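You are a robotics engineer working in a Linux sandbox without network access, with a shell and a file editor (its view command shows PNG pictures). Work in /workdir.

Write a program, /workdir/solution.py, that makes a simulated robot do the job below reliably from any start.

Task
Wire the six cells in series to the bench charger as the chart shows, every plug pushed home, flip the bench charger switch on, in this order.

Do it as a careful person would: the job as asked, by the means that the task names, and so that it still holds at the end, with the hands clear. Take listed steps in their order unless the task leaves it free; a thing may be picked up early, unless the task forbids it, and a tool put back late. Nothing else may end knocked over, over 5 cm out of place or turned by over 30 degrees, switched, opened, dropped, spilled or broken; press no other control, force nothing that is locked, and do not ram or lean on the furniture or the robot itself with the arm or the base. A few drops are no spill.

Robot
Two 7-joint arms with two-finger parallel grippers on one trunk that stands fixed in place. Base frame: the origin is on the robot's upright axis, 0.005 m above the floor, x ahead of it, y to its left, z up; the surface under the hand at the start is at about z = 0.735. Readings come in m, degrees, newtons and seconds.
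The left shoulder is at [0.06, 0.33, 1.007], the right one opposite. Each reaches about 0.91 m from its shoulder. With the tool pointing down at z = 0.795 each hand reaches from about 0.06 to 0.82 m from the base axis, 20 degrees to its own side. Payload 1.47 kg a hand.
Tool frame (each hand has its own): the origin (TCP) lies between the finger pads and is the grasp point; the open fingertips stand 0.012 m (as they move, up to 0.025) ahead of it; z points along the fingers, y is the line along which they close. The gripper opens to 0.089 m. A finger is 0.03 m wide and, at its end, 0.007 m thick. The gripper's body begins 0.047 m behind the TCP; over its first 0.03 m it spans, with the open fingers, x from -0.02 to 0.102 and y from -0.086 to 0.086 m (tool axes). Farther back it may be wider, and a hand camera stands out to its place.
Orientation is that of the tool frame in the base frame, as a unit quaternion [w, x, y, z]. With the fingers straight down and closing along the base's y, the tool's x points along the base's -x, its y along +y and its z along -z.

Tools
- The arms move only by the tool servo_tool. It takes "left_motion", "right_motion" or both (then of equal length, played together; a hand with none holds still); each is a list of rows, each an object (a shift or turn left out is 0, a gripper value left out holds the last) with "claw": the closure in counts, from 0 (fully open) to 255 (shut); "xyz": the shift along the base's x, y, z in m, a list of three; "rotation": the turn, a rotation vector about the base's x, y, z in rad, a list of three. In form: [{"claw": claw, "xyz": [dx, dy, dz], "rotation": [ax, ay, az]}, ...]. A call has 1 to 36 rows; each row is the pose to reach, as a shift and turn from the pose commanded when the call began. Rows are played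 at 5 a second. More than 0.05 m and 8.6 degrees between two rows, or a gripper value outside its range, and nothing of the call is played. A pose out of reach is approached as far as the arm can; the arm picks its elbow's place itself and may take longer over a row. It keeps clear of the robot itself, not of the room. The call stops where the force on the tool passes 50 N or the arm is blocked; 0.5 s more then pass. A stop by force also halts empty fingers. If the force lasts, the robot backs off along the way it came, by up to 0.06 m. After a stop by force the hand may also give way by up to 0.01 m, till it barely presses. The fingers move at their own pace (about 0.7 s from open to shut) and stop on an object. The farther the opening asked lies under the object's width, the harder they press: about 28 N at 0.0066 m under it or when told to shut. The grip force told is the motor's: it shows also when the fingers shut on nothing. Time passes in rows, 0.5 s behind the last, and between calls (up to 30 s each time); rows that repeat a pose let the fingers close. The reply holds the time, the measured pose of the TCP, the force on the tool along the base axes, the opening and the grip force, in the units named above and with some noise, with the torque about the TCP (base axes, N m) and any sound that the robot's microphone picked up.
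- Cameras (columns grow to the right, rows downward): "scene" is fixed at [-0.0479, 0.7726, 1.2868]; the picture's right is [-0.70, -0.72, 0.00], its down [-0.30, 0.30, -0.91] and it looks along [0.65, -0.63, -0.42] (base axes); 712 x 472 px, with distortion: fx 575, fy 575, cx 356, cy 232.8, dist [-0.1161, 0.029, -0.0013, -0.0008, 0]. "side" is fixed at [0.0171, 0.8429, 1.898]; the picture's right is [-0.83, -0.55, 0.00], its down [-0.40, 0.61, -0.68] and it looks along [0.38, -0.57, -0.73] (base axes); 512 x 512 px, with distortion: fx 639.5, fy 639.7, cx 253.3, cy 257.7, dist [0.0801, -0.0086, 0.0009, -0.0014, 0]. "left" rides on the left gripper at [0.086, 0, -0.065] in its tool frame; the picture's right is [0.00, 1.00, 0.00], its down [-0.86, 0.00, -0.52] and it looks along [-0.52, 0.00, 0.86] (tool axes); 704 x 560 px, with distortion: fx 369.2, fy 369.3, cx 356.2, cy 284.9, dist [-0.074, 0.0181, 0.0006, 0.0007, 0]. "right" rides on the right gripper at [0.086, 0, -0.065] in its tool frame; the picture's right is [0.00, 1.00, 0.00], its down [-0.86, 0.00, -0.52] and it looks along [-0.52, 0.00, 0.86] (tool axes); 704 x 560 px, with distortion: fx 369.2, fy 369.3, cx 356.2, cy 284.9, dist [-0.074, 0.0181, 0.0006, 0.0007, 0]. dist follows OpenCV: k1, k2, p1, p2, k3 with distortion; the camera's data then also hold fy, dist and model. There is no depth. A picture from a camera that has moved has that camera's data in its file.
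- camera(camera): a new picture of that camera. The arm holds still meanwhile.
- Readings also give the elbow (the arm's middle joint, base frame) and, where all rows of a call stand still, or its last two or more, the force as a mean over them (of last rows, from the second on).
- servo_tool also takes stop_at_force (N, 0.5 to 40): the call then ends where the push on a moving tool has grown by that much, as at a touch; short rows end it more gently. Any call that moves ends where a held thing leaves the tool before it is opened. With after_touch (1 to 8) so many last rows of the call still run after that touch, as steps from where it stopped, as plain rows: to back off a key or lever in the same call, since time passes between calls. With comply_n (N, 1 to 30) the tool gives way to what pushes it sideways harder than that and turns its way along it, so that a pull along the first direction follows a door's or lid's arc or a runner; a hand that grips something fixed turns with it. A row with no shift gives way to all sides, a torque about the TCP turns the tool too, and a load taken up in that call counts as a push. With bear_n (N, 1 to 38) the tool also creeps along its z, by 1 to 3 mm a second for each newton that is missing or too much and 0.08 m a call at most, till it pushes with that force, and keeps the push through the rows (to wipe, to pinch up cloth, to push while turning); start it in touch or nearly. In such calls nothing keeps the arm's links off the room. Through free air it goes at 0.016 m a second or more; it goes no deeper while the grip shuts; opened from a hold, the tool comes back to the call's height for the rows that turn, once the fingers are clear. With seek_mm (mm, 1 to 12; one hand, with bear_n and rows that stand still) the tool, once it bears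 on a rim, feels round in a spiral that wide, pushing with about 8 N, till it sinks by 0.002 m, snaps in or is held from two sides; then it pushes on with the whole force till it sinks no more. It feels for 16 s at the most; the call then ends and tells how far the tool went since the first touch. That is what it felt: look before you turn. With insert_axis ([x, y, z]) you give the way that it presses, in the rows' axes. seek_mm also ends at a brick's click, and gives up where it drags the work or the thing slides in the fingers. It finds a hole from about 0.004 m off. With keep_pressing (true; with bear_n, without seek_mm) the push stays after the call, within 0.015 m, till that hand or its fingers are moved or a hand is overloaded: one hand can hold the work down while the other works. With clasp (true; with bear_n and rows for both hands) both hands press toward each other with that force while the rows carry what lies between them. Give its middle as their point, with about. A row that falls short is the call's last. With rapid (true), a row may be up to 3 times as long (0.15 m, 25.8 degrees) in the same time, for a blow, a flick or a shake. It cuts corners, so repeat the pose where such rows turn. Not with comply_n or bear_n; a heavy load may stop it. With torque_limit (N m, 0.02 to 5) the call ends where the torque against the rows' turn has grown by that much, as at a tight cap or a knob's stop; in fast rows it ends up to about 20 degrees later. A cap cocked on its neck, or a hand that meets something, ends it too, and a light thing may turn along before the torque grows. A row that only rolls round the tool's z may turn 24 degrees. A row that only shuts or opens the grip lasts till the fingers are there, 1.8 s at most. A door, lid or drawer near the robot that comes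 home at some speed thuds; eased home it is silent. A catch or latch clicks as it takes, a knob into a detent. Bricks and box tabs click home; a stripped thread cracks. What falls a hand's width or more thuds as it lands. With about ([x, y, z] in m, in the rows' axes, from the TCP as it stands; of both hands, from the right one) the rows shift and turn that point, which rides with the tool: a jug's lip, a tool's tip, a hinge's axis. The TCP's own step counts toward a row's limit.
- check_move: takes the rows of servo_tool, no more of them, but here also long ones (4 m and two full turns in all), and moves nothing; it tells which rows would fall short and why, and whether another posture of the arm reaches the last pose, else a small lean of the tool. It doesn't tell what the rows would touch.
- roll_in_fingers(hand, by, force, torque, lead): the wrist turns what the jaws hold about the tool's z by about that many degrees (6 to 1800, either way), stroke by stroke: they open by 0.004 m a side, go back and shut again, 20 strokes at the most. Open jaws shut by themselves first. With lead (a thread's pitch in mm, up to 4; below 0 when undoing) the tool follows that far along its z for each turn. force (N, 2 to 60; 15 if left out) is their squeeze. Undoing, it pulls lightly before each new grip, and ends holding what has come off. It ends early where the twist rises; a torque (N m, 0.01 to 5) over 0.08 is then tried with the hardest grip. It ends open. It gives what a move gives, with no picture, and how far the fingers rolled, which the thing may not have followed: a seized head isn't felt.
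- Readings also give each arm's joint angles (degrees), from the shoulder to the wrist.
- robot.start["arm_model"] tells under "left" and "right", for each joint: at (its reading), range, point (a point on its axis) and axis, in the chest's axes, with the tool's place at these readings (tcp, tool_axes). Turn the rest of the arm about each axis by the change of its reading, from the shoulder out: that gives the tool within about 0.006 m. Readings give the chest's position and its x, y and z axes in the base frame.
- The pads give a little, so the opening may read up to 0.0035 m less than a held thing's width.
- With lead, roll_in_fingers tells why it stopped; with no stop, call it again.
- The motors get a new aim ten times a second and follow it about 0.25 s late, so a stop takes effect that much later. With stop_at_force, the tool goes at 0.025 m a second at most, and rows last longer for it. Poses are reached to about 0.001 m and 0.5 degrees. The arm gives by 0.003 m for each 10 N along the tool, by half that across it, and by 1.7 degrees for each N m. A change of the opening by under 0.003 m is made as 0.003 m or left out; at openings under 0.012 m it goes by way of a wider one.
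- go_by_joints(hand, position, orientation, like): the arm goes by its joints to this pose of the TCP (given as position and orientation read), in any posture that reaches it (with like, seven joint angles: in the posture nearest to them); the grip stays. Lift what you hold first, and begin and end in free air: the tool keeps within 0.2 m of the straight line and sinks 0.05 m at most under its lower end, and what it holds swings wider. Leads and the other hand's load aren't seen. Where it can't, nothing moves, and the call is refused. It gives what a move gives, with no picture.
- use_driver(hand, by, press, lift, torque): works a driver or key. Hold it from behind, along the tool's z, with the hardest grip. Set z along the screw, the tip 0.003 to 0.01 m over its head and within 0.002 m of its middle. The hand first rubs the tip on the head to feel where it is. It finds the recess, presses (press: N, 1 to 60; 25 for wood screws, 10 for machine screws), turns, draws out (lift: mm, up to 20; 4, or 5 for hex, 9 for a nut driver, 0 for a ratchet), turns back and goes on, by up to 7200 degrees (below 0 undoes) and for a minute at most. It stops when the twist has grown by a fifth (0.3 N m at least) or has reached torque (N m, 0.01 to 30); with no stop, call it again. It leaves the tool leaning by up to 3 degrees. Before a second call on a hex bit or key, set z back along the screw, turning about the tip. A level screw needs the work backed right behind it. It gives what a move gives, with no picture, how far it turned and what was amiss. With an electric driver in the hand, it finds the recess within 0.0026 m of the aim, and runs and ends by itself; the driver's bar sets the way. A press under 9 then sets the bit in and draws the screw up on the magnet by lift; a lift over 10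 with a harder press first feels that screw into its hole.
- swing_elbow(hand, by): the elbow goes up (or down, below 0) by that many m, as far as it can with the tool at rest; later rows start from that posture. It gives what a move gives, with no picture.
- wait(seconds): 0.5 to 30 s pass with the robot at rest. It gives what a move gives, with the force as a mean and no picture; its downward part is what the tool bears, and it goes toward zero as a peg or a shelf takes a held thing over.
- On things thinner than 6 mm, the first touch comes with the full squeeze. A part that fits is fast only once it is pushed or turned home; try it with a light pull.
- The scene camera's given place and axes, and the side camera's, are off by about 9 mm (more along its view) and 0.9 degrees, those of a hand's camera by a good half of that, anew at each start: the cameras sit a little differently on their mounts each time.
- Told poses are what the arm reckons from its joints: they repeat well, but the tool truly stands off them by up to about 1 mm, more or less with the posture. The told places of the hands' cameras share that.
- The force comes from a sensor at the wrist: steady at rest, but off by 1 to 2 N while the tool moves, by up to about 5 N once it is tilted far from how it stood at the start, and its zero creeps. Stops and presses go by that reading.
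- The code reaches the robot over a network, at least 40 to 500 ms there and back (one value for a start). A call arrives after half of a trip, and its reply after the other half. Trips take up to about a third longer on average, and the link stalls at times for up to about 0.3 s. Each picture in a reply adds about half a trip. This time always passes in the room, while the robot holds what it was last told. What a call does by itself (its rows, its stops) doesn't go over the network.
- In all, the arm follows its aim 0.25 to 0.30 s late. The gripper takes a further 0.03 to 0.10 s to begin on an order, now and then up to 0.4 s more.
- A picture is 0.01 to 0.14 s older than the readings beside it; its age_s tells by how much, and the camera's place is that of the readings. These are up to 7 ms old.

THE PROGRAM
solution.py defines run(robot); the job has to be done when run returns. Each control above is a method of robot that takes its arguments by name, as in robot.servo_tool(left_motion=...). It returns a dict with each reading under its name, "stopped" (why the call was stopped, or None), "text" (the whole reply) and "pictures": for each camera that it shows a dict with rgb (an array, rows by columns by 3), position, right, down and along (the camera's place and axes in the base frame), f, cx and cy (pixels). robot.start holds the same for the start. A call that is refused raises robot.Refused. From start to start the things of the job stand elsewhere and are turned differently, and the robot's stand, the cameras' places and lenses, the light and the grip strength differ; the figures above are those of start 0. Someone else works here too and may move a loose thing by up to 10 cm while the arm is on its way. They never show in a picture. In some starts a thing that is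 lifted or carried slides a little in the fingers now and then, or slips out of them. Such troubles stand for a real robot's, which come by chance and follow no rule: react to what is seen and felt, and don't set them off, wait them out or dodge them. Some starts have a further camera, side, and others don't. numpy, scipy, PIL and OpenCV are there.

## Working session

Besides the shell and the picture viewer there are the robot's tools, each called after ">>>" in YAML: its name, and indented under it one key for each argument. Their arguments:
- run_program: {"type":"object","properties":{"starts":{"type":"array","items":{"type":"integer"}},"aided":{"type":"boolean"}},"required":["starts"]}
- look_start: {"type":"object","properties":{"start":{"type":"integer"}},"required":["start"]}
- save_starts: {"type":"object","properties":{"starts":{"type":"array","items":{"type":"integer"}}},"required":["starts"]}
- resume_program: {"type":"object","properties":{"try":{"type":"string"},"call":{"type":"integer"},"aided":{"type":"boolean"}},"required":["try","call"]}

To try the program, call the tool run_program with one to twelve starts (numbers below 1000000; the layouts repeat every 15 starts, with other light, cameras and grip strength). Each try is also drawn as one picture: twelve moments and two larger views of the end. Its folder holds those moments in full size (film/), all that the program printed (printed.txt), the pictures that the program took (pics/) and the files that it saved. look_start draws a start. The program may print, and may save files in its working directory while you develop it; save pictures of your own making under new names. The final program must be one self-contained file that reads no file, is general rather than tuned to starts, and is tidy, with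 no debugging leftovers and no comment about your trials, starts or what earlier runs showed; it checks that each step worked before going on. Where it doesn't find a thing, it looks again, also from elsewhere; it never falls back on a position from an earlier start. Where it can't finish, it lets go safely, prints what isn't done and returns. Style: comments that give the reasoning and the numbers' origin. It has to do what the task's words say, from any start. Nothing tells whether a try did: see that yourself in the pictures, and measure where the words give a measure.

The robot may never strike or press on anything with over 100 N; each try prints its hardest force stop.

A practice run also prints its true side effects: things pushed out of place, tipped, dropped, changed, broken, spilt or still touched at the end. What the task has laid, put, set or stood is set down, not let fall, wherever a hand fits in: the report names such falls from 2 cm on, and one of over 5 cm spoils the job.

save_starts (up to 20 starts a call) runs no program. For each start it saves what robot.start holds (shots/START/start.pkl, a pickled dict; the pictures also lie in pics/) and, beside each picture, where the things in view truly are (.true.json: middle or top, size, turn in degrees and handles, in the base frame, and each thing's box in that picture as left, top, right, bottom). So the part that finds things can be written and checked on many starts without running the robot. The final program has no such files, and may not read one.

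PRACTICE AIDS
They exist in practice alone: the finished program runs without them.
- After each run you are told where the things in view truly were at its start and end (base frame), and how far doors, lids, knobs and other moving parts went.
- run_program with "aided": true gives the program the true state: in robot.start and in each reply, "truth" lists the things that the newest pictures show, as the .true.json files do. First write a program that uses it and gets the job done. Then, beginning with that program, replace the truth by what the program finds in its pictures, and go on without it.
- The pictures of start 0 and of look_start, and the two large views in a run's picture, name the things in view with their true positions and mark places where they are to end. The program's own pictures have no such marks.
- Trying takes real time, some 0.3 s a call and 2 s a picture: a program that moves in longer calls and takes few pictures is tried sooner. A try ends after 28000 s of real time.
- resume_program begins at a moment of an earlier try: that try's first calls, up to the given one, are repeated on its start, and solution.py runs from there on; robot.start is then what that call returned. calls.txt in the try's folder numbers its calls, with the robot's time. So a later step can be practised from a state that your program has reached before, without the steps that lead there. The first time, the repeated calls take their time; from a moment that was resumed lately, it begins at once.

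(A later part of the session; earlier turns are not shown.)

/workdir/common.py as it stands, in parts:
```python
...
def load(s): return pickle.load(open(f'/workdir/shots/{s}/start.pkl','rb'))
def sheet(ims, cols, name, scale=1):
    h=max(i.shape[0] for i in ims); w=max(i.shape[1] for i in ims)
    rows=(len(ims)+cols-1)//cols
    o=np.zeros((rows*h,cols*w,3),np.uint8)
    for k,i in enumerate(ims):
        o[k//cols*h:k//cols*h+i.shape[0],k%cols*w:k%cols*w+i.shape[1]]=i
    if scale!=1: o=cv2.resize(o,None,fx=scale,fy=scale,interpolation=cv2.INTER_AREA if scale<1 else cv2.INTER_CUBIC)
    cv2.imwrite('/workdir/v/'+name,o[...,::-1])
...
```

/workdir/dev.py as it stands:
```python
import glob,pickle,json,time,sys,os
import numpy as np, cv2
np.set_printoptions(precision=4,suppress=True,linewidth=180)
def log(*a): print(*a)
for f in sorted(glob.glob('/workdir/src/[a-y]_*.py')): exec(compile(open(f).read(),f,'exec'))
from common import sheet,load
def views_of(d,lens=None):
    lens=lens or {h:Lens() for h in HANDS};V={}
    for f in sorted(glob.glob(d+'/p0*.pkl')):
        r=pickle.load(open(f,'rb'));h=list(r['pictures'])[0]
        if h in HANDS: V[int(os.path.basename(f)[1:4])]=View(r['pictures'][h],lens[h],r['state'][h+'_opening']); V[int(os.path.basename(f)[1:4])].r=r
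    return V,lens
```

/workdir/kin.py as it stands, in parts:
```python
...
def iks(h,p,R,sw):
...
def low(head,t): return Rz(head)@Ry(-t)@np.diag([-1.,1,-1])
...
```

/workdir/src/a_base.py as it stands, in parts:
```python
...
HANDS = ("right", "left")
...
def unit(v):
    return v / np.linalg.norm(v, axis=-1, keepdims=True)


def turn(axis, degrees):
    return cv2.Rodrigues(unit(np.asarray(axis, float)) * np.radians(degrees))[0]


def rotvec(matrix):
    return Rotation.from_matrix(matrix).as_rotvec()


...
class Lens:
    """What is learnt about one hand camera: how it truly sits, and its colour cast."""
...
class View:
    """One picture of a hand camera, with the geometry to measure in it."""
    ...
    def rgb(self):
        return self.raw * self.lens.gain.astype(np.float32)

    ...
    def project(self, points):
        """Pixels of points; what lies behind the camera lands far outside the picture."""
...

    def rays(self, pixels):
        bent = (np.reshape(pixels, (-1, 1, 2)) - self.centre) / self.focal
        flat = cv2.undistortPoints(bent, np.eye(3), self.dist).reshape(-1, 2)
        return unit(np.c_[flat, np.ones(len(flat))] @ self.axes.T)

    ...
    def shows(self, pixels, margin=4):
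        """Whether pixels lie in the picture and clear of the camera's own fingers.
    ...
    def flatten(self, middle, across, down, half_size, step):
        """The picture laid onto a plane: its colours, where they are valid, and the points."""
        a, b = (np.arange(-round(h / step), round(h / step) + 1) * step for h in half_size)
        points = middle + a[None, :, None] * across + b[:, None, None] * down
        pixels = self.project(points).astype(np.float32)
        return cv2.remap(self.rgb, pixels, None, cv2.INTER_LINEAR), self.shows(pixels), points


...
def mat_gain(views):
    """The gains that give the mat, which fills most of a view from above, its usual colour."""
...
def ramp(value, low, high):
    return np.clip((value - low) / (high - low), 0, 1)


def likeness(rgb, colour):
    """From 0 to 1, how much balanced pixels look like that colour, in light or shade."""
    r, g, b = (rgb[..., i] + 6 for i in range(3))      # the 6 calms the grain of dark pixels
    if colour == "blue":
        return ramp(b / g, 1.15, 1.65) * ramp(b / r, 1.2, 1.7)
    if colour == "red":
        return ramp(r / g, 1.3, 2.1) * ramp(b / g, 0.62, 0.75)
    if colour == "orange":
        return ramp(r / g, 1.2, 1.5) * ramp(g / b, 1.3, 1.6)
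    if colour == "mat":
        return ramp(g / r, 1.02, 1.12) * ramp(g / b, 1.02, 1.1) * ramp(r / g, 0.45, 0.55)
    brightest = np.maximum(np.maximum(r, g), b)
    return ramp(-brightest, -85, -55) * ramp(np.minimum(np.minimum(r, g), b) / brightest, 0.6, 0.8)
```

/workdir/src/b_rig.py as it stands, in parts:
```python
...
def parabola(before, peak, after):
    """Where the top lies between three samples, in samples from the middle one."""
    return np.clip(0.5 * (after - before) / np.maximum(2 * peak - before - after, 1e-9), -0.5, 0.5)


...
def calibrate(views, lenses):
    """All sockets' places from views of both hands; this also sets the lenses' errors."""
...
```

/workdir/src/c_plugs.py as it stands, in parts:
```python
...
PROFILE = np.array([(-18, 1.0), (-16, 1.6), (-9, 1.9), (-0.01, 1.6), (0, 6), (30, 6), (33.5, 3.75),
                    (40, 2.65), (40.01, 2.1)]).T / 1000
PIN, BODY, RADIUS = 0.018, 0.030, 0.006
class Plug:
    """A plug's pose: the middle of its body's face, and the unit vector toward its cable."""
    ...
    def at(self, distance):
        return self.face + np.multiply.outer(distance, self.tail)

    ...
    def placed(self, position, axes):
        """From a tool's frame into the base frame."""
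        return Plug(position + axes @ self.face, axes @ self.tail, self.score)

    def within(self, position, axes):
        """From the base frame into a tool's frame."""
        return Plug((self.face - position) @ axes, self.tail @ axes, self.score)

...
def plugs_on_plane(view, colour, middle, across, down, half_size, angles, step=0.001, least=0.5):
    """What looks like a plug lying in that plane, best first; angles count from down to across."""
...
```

View /workdir/v/a.png

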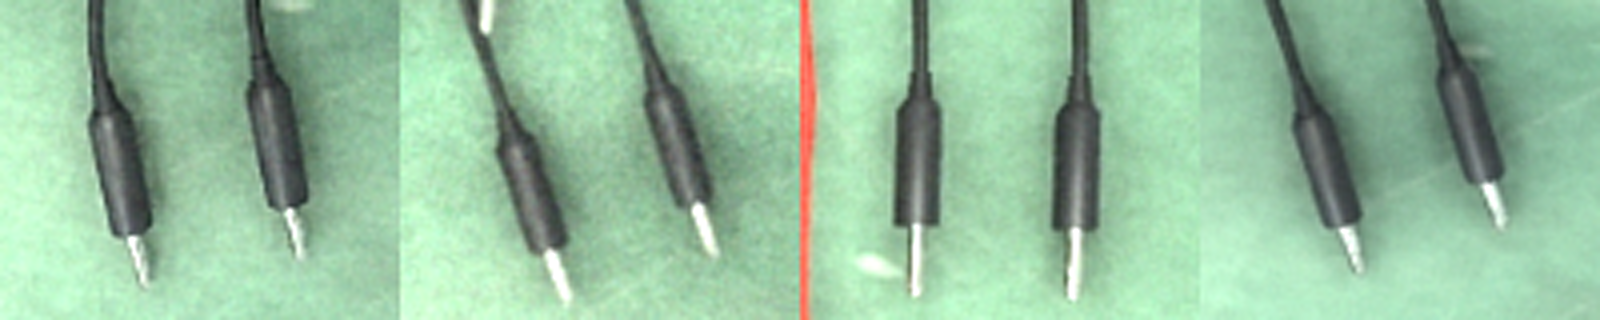

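```bash
cd /workdir && python - <<'E'
import re
s=open('src/a_base.py').read()
s=s.replace('''    brightest = np.maximum(np.maximum(r, g), b)
    return ramp(-brightest, -85, -55) * ramp(np.minimum(np.minimum(r, g), b) / brightest, 0.6, 0.8)
''','''    # Black plastic is dark and colourless, whereas the mat stays green in the shade.
    brightest = np.maximum(np.maximum(r, g), b)
    spread = brightest - np.minimum(np.minimum(r, g), b)
    return ramp(-brightest, -110, -80) * ramp(0.05 * brightest - spread, -10, -5)
''')
open('src/a_base.py','w').write(s)
E
cat >> src/c_plugs.py <<'E'


def hanging_plug(view, colour, guess, reach):
    """The plug that hangs within reach of the guess, or None. Its size tells how far off it is."""
    sight = (guess - view.position) * [1, 1, 0]
    distance, across = np.linalg.norm(sight), unit(np.cross(sight, Z))
    found = []
    # Planes 12 % apart in depth: the stencil bears that much difference in size.
    for depth in np.exp(np.arange(np.log(max(distance - reach, 0.08)), np.log(distance + reach), 0.12)):
        middle = view.position + (guess - view.position) * depth / distance
        found += plugs_on_plane(view, colour, middle, across, Z, (reach + 0.03,) * 2, range(-36, 37, 6))
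    return max(found, key=lambda plug: plug.score, default=None)


def outline(plug, view):
    """Points on the plug's outline as this camera sees it, and the outward normals there."""
    eye = view.position - plug.face
    aside = unit(np.cross(plug.tail, eye))
    along = np.array([-15, -13, -11, -9, -7, -5, 1.5, 3, 4.5, 8, 12, 16, 20, 24, 27, 32, 36, 38]) / 1000
    radius = np.interp(along, *PROFILE)[:, None]
    slope = (radius - np.interp(along + 1e-4, *PROFILE)[:, None]) / 1e-4
    # The body ends in its near rim where the face is turned away, else in its far rim.
    bulge = np.cross(aside, plug.tail) * np.sign(eye @ plug.tail)
    arc = np.radians([-50, -40, -30, 30, 40, 50])[:, None]
    points = [plug.at(along) + radius * aside, plug.at(along) - radius * aside,
              plug.face + RADIUS * (np.sin(arc) * aside + np.cos(arc) * bulge), [plug.at(-PIN)]]
    normals = [slope * plug.tail + aside, slope * plug.tail - aside, np.tile(-plug.tail, (7, 1))]
    return np.concatenate(points), unit(np.concatenate(normals))


def edges_near(view, image, points, normals, reach):
    """For each outline point, the contrast along its normal within reach pixels of it."""
    pixels = view.project(points)
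    ways = unit(view.project(points + 1e-4 * normals) - pixels)
    steps = np.arange(-reach - 1, reach + 1.1, 0.5)
    # Three lines side by side calm the grain.
    spots = (pixels[:, None, None] + steps[:, None, None] * ways[:, None, None]
             + np.array([-1.5, 0, 1.5])[:, None] * (ways[:, ::-1] * [1, -1])[:, None, None])
    colours = cv2.remap(image, spots.reshape(len(points), -1, 2).astype(np.float32), None, cv2.INTER_LINEAR)
    colours = colours.reshape(len(points), -1, 3, 3).mean(2)
    return pixels, ways, steps[2:-2], np.linalg.norm(colours[:, 4:] - colours[:, :-4], axis=2)


def fit_plug(views, plug, holder=None):
    """The plug's pose refined so that its outline lies on edges in all views.

    With holder, the pose of the tool that has it, the plug stays midway between
    the pads, and what the fingers hide is left out. The score is the share of
    the outline that met an edge, in the worst view.
    """
    images, first = [view.rgb for view in views], plug
    sideways = np.linalg.svd(first.tail[None])[2][1:]

    def unpack(x):
        # Each view has a shift of its own (the arm's error) and a swelling (the lens's blur).
        return Plug(first.face + x[:3] * 0.01, first.tail + x[3:5] @ sideways * 0.2), x[5:].reshape(-1, 4)

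    def gaps(x):
        moved, slack = unpack(x)
        return [((view.project(outline(moved, view)[0] + off[:3] * 0.0003) - edge) * way).sum(1) + off[3] * 0.4
                for view, off, (edge, way, _, _) in zip(views, slack, matches)]

    def misfit(x):
        parts = [x] + [gap * weight / 0.6 for gap, (_, _, weight, _) in zip(gaps(x), matches)]
        if holder:
            parts.append(unpack(x)[0].within(*holder).at(np.array([0.01, BODY]))[:, 1] / 0.0004)
        return np.concatenate(parts)

    x = np.zeros(5 + 4 * len(views))
    for reach in (7, 5, 3, 2):
        plug, slack = unpack(x)
        matches = []
        for view, image, off in zip(views, images, slack):
            points, normals = outline(plug, view)
            pixels, ways, steps, contrast = edges_near(view, image, points + off[:3] * 0.0003, normals, reach)
            peaks = contrast * (contrast == ndimage.maximum_filter1d(contrast, 3, axis=1))
            best = 1 + (np.tanh(peaks / 40) * np.exp(-0.5 * (steps / reach) ** 2))[:, 1:-1].argmax(1)
            rows = np.arange(len(best))
            shift = steps[best] + 0.5 * parabola(*(contrast[rows, best + k] for k in (-1, 0, 1)))
            seen = view.shows(pixels, 2) & ~behind_fingers(points, view, holder)
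            matches.append((pixels + shift[:, None] * ways, ways, ramp(peaks[rows, best], 6, 20) * seen, seen))
        x = least_squares(misfit, x, loss="soft_l1" if reach > 3 else "cauchy", f_scale=1.5, max_nfev=8).x
    plug = unpack(x)[0]
    plug.score = min(((np.abs(gap) < 1.2) & (weight > 0.3)).sum() / max(seen.sum(), 12)
                     for gap, (_, _, weight, seen) in zip(gaps(x), matches))
    plug.debug = (matches, gaps(x), x)  #dev
    return plug


def behind_fingers(points, view, holder):
    """Which points the holding hand's fingers (0.03 wide, up to 0.014 thick) hide from the camera."""
    hidden = np.zeros(points.shape[:-1], bool)
    if holder:
        position, axes = holder
        for way in np.linspace(0, 0.03, 7):
            spot = (points + way * unit(view.position - points) - position) @ axes
            hidden |= ((np.abs(spot[..., 0]) < 0.016) & (spot[..., 2] < 0.026)
                       & (np.abs(np.abs(spot[..., 1]) - 0.013) < 0.0075))
    return hidden


def held_plug(views, colour, holder, guess):
    """The plug in the holder's fingers, in the tool frame.

    It may have slid or turned between the pads, so all poses in their midplane
    within 9 mm and 24 degrees of the guess are rated by the edges and the
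    colour under their outline, and the best one is refined.
    """
    position, axes = holder
    grid = np.arange(-9, 9.1, 0.6) / 1000
    shifts = (grid[:, None, None] * axes[:, 0] + grid[:, None] * axes[:, 2]).reshape(-1, 1, 3)
    maps = [(edge_strengths(view.rgb), likeness(view.rgb, colour)) for view in views]
    best = None
    for angle in range(-24, 25, 3):
        tail = turn(Y, angle) @ guess.tail
        plug = Plug(guess.at(0.02) - 0.02 * tail, tail).placed(position, axes)
        rating = -0.05 * ((shifts[:, 0] / 0.009) ** 2).sum(1) - 0.05 * (angle / 24) ** 2
        for view, (strengths, like) in zip(views, maps):
            points, normals = outline(plug, view)
            way = view.project(points + 1e-4 * normals) - view.project(points)
            sector = np.round(np.arctan2(way[:, 1], way[:, 0]) / np.pi * 8).astype(int) % 8
            u, v = view.indices(points + shifts)
            evidence = strengths[sector, v, u]
            u, v = view.indices(points - 0.0015 * normals + shifts)
            on_body = (points - plug.face) @ plug.tail > -0.001
            evidence = np.where(on_body, evidence * (0.5 + 0.7 * like[v, u]), evidence)
            rating += np.where(behind_fingers(points + shifts, view, holder), 0.45, evidence).mean(1)
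        if best is None or rating.max() > best.score:
            best = Plug(plug.face + shifts[rating.argmax(), 0], plug.tail, rating.max())
    return fit_plug(views, best, holder).within(position, axes)


def edge_strengths(rgb):
    """From 0 to 1, how clear an edge runs within 2 pixels, for eight directions of its normal."""
    dx, dy = (cv2.Sobel(rgb, cv2.CV_32F, *order) / 4 for order in ((1, 0), (0, 1)))
    whole = np.sqrt((dx * dx + dy * dy).sum(2))
    strengths = []
    for angle in np.arange(8) * np.pi / 8:
        aligned = np.linalg.norm(dx * np.float32(np.cos(angle)) + dy * np.float32(np.sin(angle)), axis=2)
        strength = ramp(whole, 8, 30) * ramp(aligned / (whole + 1e-6), 0.88, 0.96)
        strengths.append(cv2.GaussianBlur(cv2.dilate(strength, np.ones((3, 3))), (0, 0), 1))
    return np.array(strengths)


E
python - <<'E'
s=open('/workdir/src/a_base.py').read()
s=s.replace('''    def rays(self, pixels):''','''    def indices(self, points):
        """The columns and rows of the pixels nearest to where points show."""
        pixels = np.clip(np.round(self.project(points)).astype(int), 0, np.array(self.raw.shape[1::-1]) - 1)
        return pixels[..., 0], pixels[..., 1]

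    def rays(self, pixels):''')
open('/workdir/src/a_base.py','w').write(s)
E
cat >> dev.py <<'E'
def draw(v,plug,holder=None,half=110,k=2,gamma=0.7):
    c=v.project(plug.at(0.01));u0,v0=(c-half).astype(int)
    M=np.array([[k,0,-k*u0],[0,k,-k*v0]],float)
    o=cv2.warpAffine((255*(v.rgb.clip(0,255)/255)**gamma).astype(np.uint8),M,(2*half*k,2*half*k),flags=cv2.INTER_CUBIC)
    P,N=outline(plug,v);px=v.project(P);ok=v.shows(px,2)&~behind_fingers(P,v,holder)
    for p,g in zip(px,ok): cv2.circle(o,tuple(np.round((p-[u0,v0])*k*16).astype(int).tolist()),16,(255,255,0) if g else (255,0,255),-1,cv2.LINE_AA,4)
    return o
E
cat > t5.py <<'E'
from dev import *
for s in (0,3,9):
    S=load(s)
    for h in HANDS:
        v=View(S['pictures'][h],Lens(),0.089);q=S[h+'_orientation'];R=Rotation.from_quat(q[1:]+q[:1]).as_matrix()
        print(s,h,np.degrees(rotvec(R.T@v.tool_axes)),(v.told_position-S[h+'_position'])@v.tool_axes)
V,L=views_of('runs/005_start0')
L['right'].told_place=np.array([.0869,.0002,-.0645]);L['left'].told_place=np.array([.0867,.0011,-.0652])
W,_=views_of('runs/003_start0',L)
L['right'].gain=mat_gain([V[14]]);L['left'].gain=mat_gain([V[13]])
try:
    S=calibrate(list(W.values())+[V[k] for k in (1,2,3,7,10,12,15)],list(L.values()));print([l.error for l in L.values()])
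except Trouble as e: print(e)
I=[]
for ks in ((1,),(3,4),(10,12)):
    v=V[ks[0]];tr=sorted([np.array(t['centre']) for t in v.r['truth'] if t['centre'][2]>0.8 and 'plug' in t['name']],key=lambda c:c[2])[0]
    t=time.time();p=hanging_plug(v,'blue',tr+[0.02,0.02,0.02],0.08);t1=time.time()
    q=fit_plug([v],p);print(tr,p.at(0.011),q.at(0.011),q,t1-t,time.time()-t1)
    q=fit_plug([V[k] for k in ks],q);print(q.at(0.011),q,q.debug[2])
    I+=[draw(V[k],q) for k in ks]
G=Plug([0.013,0,0.031],[-0.643,0,-0.766])
for a,b in ((16,15),(15,16),(19,18),(18,19)):
    hold=(V[a].tcp,V[a].tool_axes);t=time.time()
    p=held_plug([V[a],V[b]],'blue',hold,G);print(p,np.degrees(np.arctan2(-p.tail[0],-p.tail[2])),p.at(-PIN),p.placed(*hold).at(0.011),time.time()-t,[t['centre'] for t in V[a].r['truth'] if t['centre'][2]>0.8 and 'plug' in t['name']])
    I+=[draw(V[k],p.placed(*hold),hold) for k in (a,b)]
sheet(I,4,'a.png')
E
python t5.py
```

```text
0 right [0.1207 0.1084 0.0124] [ 0.0871  0.0002 -0.0645]
0 left [0.1143 0.0189 0.0171] [ 0.0867  0.001  -0.0652]
3 right [ 0.0125 -0.0826  0.0872] [ 0.087   0.0001 -0.0644]
3 left [ 0.0209 -0.0476  0.016 ] [ 0.0866  0.001  -0.0648]
9 right [-0.001  -0.0491  0.0271] [ 0.0868  0.0004 -0.0647]
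9 left [-0.0102  0.0065  0.016 ] [ 0.0864  0.0011 -0.065 ]Traceback (most recent call last):
  File "/workdir/t5.py", line 9, in <module>
    W,_=views_of('runs/003_start0',L)
        ~~~~~~~~^^^^^^^^^^^^^^^^^^^^^
  File "/workdir/dev.py", line 11, in views_of
    if h in HANDS: V[int(os.path.basename(f)[1:4])]=View(r['pictures'][h],lens[h],r['state'][h+'_opening']); V[int(os.path.basename(f)[1:4])].r=r
                                                                                  ~^^^^^^^^^
KeyError: 'state'
```

View /workdir/v/a.png

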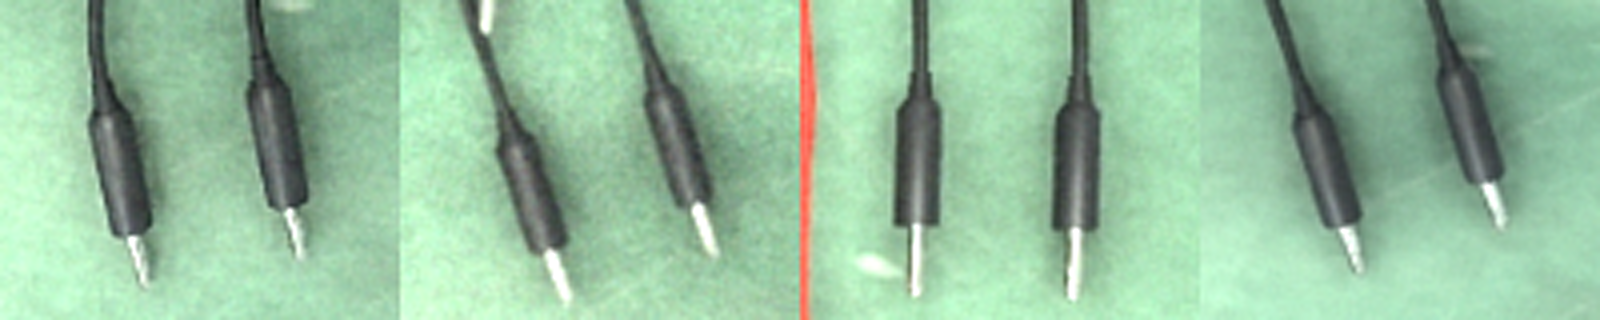

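```bash
cd /workdir && sed -i "s/r\['state'\]\[h+'_opening'\])/r.get('state',{}).get(h+'_opening',0.089))/" dev.py && python t5.py
```

```text
0 right [0.1207 0.1084 0.0124] [ 0.0871  0.0002 -0.0645]
0 left [0.1143 0.0189 0.0171] [ 0.0867  0.001  -0.0652]
3 right [ 0.0125 -0.0826  0.0872] [ 0.087   0.0001 -0.0644]
3 left [ 0.0209 -0.0476  0.016 ] [ 0.0866  0.001  -0.0648]
9 right [-0.001  -0.0491  0.0271] [ 0.0868  0.0004 -0.0647]
9 left [-0.0102  0.0065  0.016 ] [ 0.0864  0.0011 -0.065 ]
rings [14, 14, 6, 10, 14, 14, 14, 14, 14, 14, 11, 10, 12, 6, 10, 6, 10] rms [0.09, 0.14, 0.11, 0.14, 0.06, 0.05, 0.07, 0.06, 0.06, 0.06, 0.14, 0.26, 0.12, 0.14, 0.11, 0.13, 0.16]
[array([-0.0056,  0.006 , -0.0004,  0.0019,  0.0033, -0.0041]), array([-0.0034,  0.0052, -0.0099, -0.0107,  0.0014,  0.0039])]
[0.507 0.009 0.935] [0.5249 0.0118 0.9295] [0.5174 0.0109 0.9319] Plug([0.5178 0.0124 0.921 ], [-0.034 -0.136  0.99 ], 0.93) 0.22530841827392578 0.04517984390258789
[0.5164 0.0108 0.9321] Plug([0.5168 0.0123 0.9212], [-0.042 -0.137  0.99 ], 0.93) [-0.0955 -0.0098  0.0254  0.0031 -0.0405 -0.0035  0.0111  0.0023  0.8457]
[0.507 0.009 0.935] [0.5277 0.0113 0.932 ] [0.5089 0.0099 0.9352] Plug([0.5089 0.0113 0.9243], [-0.002 -0.131  0.991], 0.93) 0.2866373062133789 0.04768252372741699
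[0.5089 0.0099 0.9353] Plug([0.5089 0.0113 0.9244], [-0.007 -0.131  0.991], 0.93) [ 0.0045 -0.0024  0.0102  0.0012 -0.0262 -0.0775  0.0709 -0.2672 -0.0348  0.0772 -0.0618  0.2689  0.1562]
[0.44  0.04  0.923] [0.4402 0.0055 0.9155] [0.4405 0.0227 0.921 ] Plug([0.4392 0.0234 0.9101], [ 0.113 -0.058  0.992], 0.97) 0.32457876205444336 0.05680990219116211
[0.4404 0.0242 0.9206] Plug([0.4391 0.0252 0.9097], [ 0.115 -0.085  0.99 ], 0.19) [-0.0099  0.1792 -0.0327 -0.1363 -0.0156  0.2352 -0.1324  1.4347  1.8524 -0.2395  0.136  -1.5139  0.3038]
Plug([0.0108 0.     0.031 ], [-0.624 -0.006 -0.781], 0.96) 38.6351240504228 [0.022  0.0001 0.0451] [ 0.4913 -0.0188  0.9303] 0.7907028198242188 [[0.491, -0.02, 0.93], [0.555, 0.072, 0.929]]
Plug([ 0.0148 -0.0001  0.0289], [-0.753  0.006 -0.658], 0.92) 48.83237694832737 [ 0.0283 -0.0002  0.0407] [0.5549 0.0724 0.9297] 0.7138869762420654 [[0.491, -0.02, 0.929], [0.555, 0.072, 0.929]]
Plug([ 0.0112 -0.      0.0308], [-0.555 -0.001 -0.832], 0.88) 33.71242464967844 [0.0212 0.     0.0458] [0.6695 0.0319 0.8755] 0.7712788581848145 [[0.67, 0.031, 0.875], [0.684, 0.151, 0.898]]
Plug([ 0.0143 -0.0002  0.0289], [-0.757  0.006 -0.653], 0.92) 49.23674788830197 [ 0.0279 -0.0003  0.0407] [0.6836 0.1512 0.8992] 0.743488073348999 [[0.67, 0.031, 0.875], [0.684, 0.151, 0.898]]
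```

View /workdir/v/a.png

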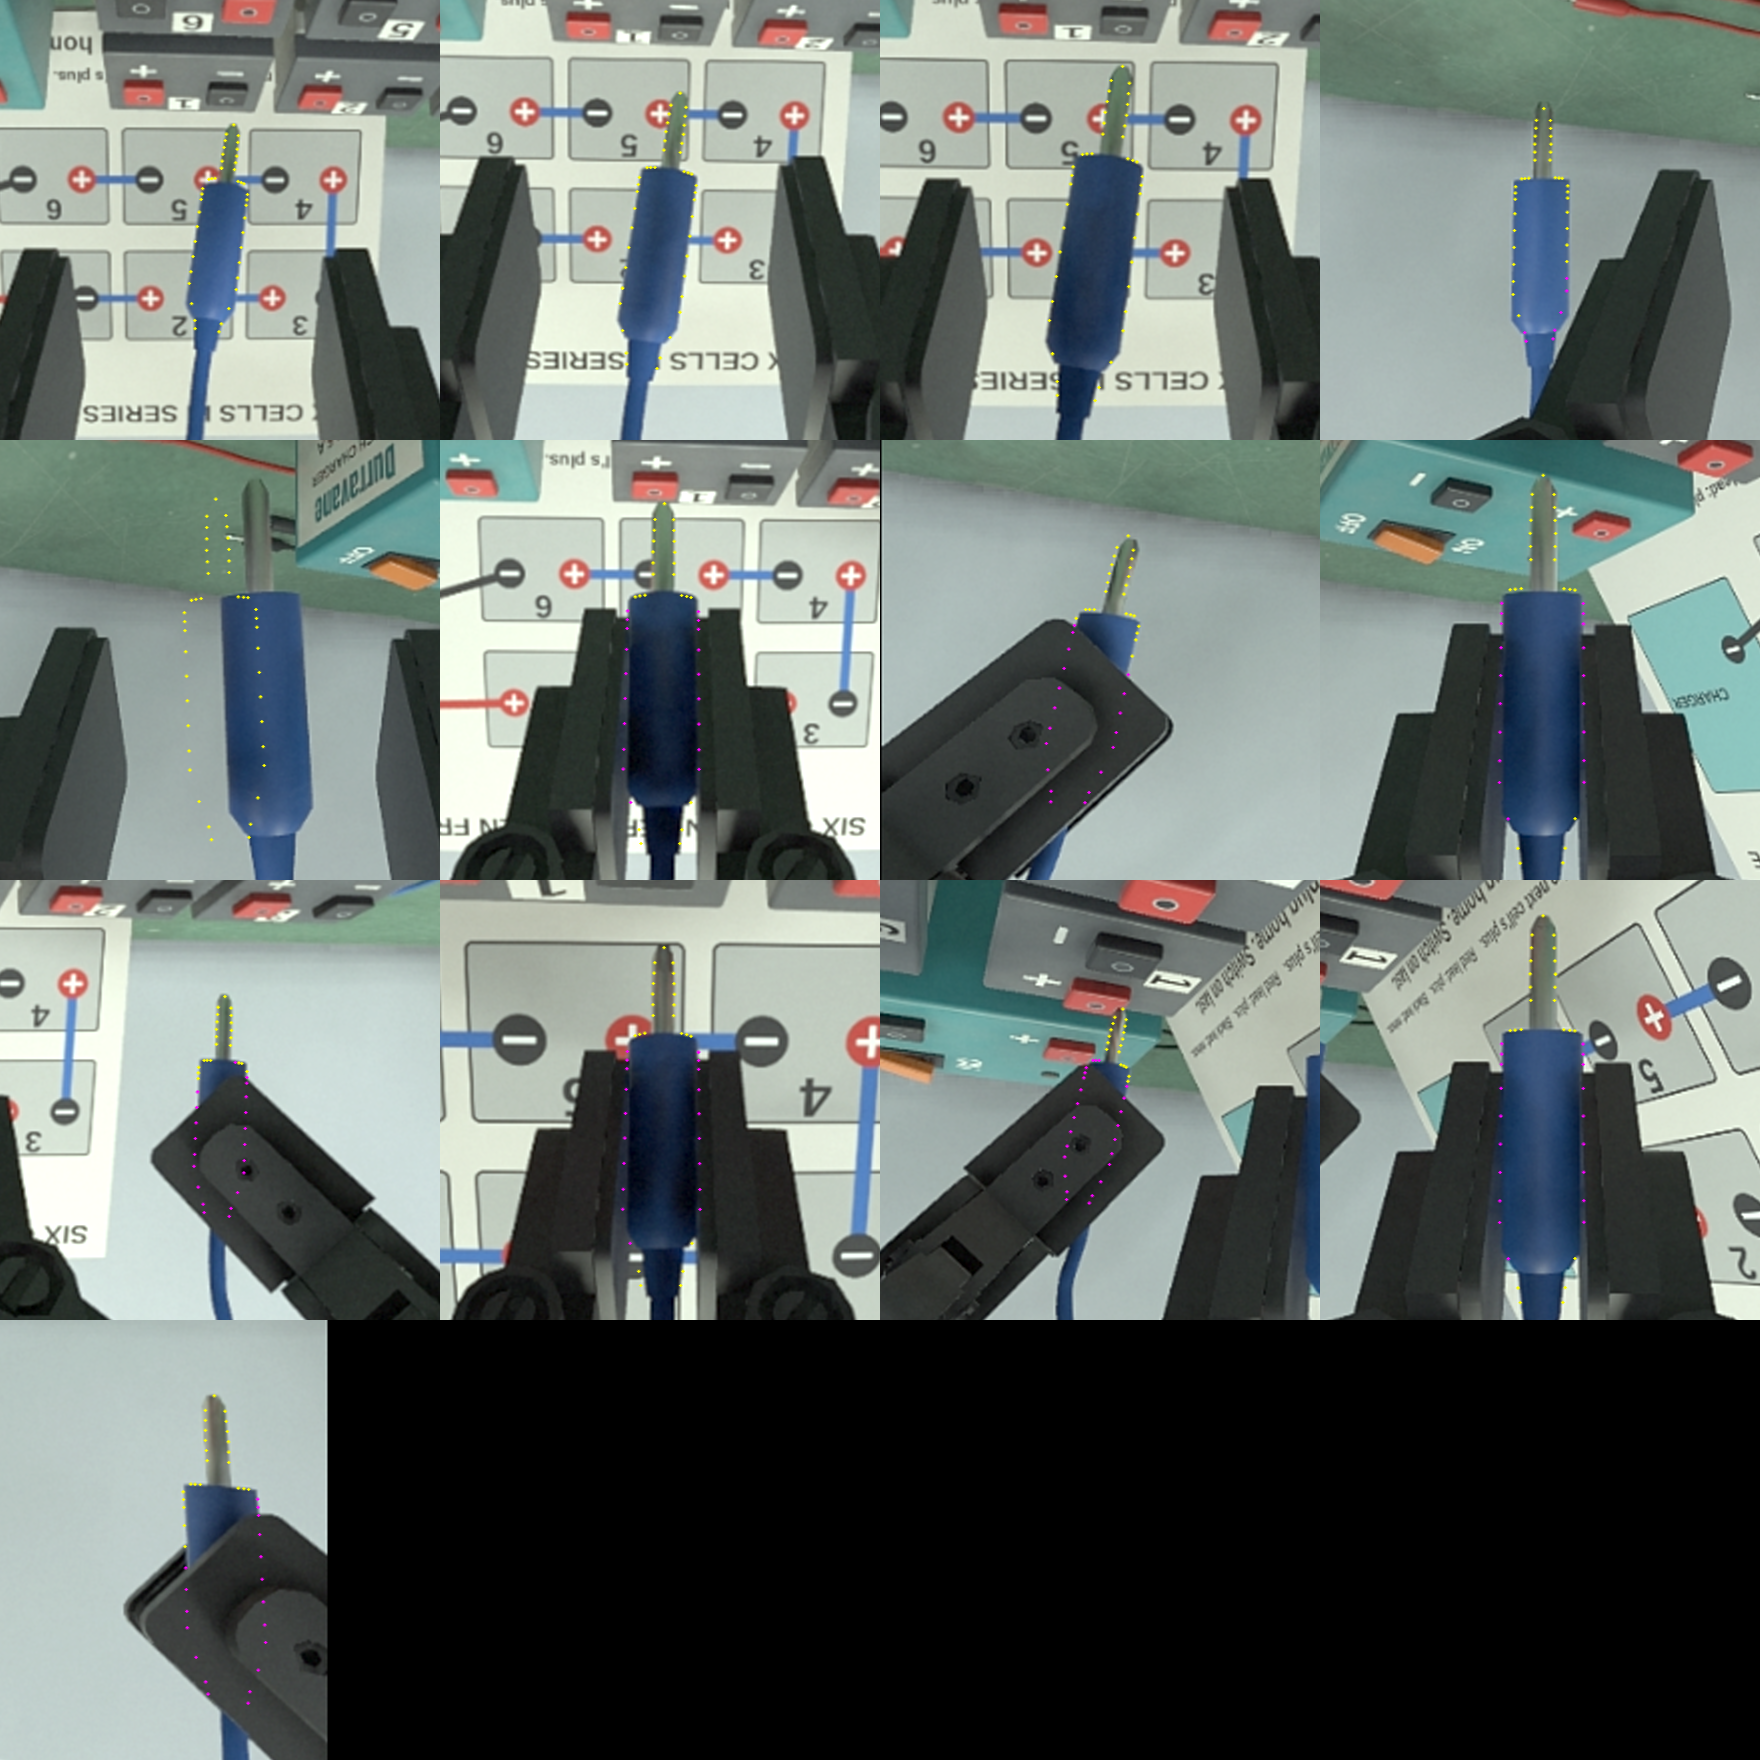

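```bash
cd /workdir && cat > t6.py <<'E'
from dev import *
V,L=views_of('runs/005_start0')
L['right'].told_place=np.array([.0869,.0002,-.0645]);L['left'].told_place=np.array([.0867,.0011,-.0652])
L['right'].error=np.array([-0.0056,  0.006 , -0.0004,  0.0019,  0.0033, -0.0041]);L['left'].error=np.array([-0.0034,  0.0052, -0.0099, -0.0107,  0.0014,  0.0039])
I=[]
for k in (12,4,10):
    v=V[k];tr=sorted([np.array(t['centre']) for t in v.r['truth'] if t['centre'][2]>0.8 and 'plug' in t['name']],key=lambda c:c[2])[0]
    p=hanging_plug(v,'blue',tr,0.03)
    for i in range(3): p=fit_plug([v],p);print(tr,p.at(0.011),p,p.debug[2][-1])
    e=v.position-p.face;a=unit(np.cross(p.tail,e))
    o=v.flatten(p.at(0.015),p.tail,a,(0.04,0.01),0.00005)[0];o=(255*(o/255)**0.7).astype(np.uint8)
    for s in np.arange(-0.018,0.05,0.0005):
        for sg in (1,-1): cv2.circle(o,(int((s+0.025)/0.00005),int(200+sg*np.interp(s,*PROFILE)/0.00005)),1,(255,255,0),-1)
    o[::6,::100]=255
    I.append(o)
sheet(I,1,'a.png')
from kin import *
for h,P,hs in [('right',[(0.72,-0.21),(0.6,-0.21),(0.7,-0.09),(0.57,-0.09),(0.7,0.12),(0.57,0.21)],(-20,-10,0,10)),('left',[(0.72,-0.13),(0.57,-0.13),(0.7,0.17),(0.57,0.17),(0.7,0.21),(0.6,0.34)],(-50,-60,-80))]:
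    for p in P: print(h,p,[ (a,np.round(q[3:]).astype(int).tolist(),'!' if c>1 else '') for a in hs for q,c in [iks(h,np.array([*p,0.87]),low(a,40),0)]])
E
python t6.py
```

```text
[0.44  0.04  0.923] [0.4421 0.0368 0.9226] Plug([0.4405 0.0386 0.9118], [ 0.149 -0.168  0.974], 0.95) 1.51389663879384
[0.44  0.04  0.923] [0.4421 0.0368 0.9226] Plug([0.4405 0.0387 0.9119], [ 0.15  -0.17   0.974], 0.95) 1.510968747940498
[0.44  0.04  0.923] [0.4421 0.0368 0.9226] Plug([0.4405 0.0387 0.9119], [ 0.15  -0.17   0.974], 0.95) 1.4926806174283598
[0.507 0.009 0.935] [0.5091 0.0099 0.9354] Plug([0.5092 0.0113 0.9245], [-0.008 -0.131  0.991], 1.00) 0.2204282777329262
[0.507 0.009 0.935] [0.5095 0.0099 0.9353] Plug([0.5095 0.0114 0.9244], [-0.002 -0.133  0.991], 0.98) 0.27026215139781296
[0.507 0.009 0.935] [0.5095 0.0099 0.9353] Plug([0.5095 0.0114 0.9244], [-0.001 -0.133  0.991], 0.98) 0.2725831915421013
[0.44  0.04  0.923] [0.4385 0.078  0.9202] Plug([0.4382 0.0736 0.9101], [0.029 0.406 0.913], 0.12) -9.629259784937396
[0.44  0.04  0.923] [0.4385 0.0649 0.918 ] Plug([0.4378 0.0625 0.9073], [0.064 0.217 0.974], 0.38) -0.9058735195399027
[0.44  0.04  0.923] [0.4387 0.0556 0.9152] Plug([0.4377 0.055  0.9043], [0.089 0.051 0.995], 0.30) -1.0658819266580142
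right (0.72, -0.21) [(-20, [104, -62, 23, 266], ''), (-10, [106, -63, 14, 257], ''), (0, [108, -58, 5, 242], ''), (10, [114, -6, -3, 186], '')]
right (0.6, -0.21) [(-20, [128, -76, 22, 283], ''), (-10, [129, -85, 13, 281], ''), (0, [125, 90, -17, 112], ''), (10, [140, 20, -14, 166], '')]
right (0.7, -0.09) [(-20, [97, -58, 33, 271], ''), (-10, [101, -60, 24, 264], ''), (0, [103, -60, 14, 255], ''), (10, [106, -54, 6, 239], '')]
right (0.57, -0.09) [(-20, [123, -67, 34, 287], ''), (-10, [126, -73, 25, 283], ''), (0, [127, -81, 16, 280], ''), (10, [119, 102, -20, 102], '')]
right (0.7, 0.12) [(-20, [47, -43, 58, 263], ''), (-10, [60, -44, 46, 258], ''), (0, [69, -45, 35, 251], ''), (10, [74, -42, 26, 240], '')]
right (0.57, 0.21) [(-20, [54, -44, 65, 275], ''), (-10, [67, -47, 53, 271], ''), (0, [76, -49, 43, 266], ''), (10, [82, -51, 33, 259], '')]
left (0.72, -0.13) [(-50, [70, 29, 21, 140], ''), (-60, [65, 38, 29, 124], ''), (-80, [47, 41, 50, 107], '')]
left (0.57, -0.13) [(-50, [106, 48, 4, 129], ''), (-60, [103, 59, 12, 109], ''), (-80, [97, 58, 31, 91], '')]
left (0.7, 0.17) [(-50, [105, 62, 28, 89], ''), (-60, [101, 58, 37, 83], ''), (-80, [88, 49, 56, 74], '')]
left (0.57, 0.17) [(-50, [132, 78, 22, 75], ''), (-60, [129, 70, 31, 71], ''), (-80, [121, 57, 48, 64], '')]
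left (0.7, 0.21) [(-50, [105, 62, 30, 85], ''), (-60, [101, 57, 40, 80], ''), (-80, [88, 48, 58, 72], '')]
left (0.6, 0.34) [(-50, [125, 64, 38, 69], ''), (-60, [120, 58, 47, 65], ''), (-80, [108, 46, 62, 57], '')]
```

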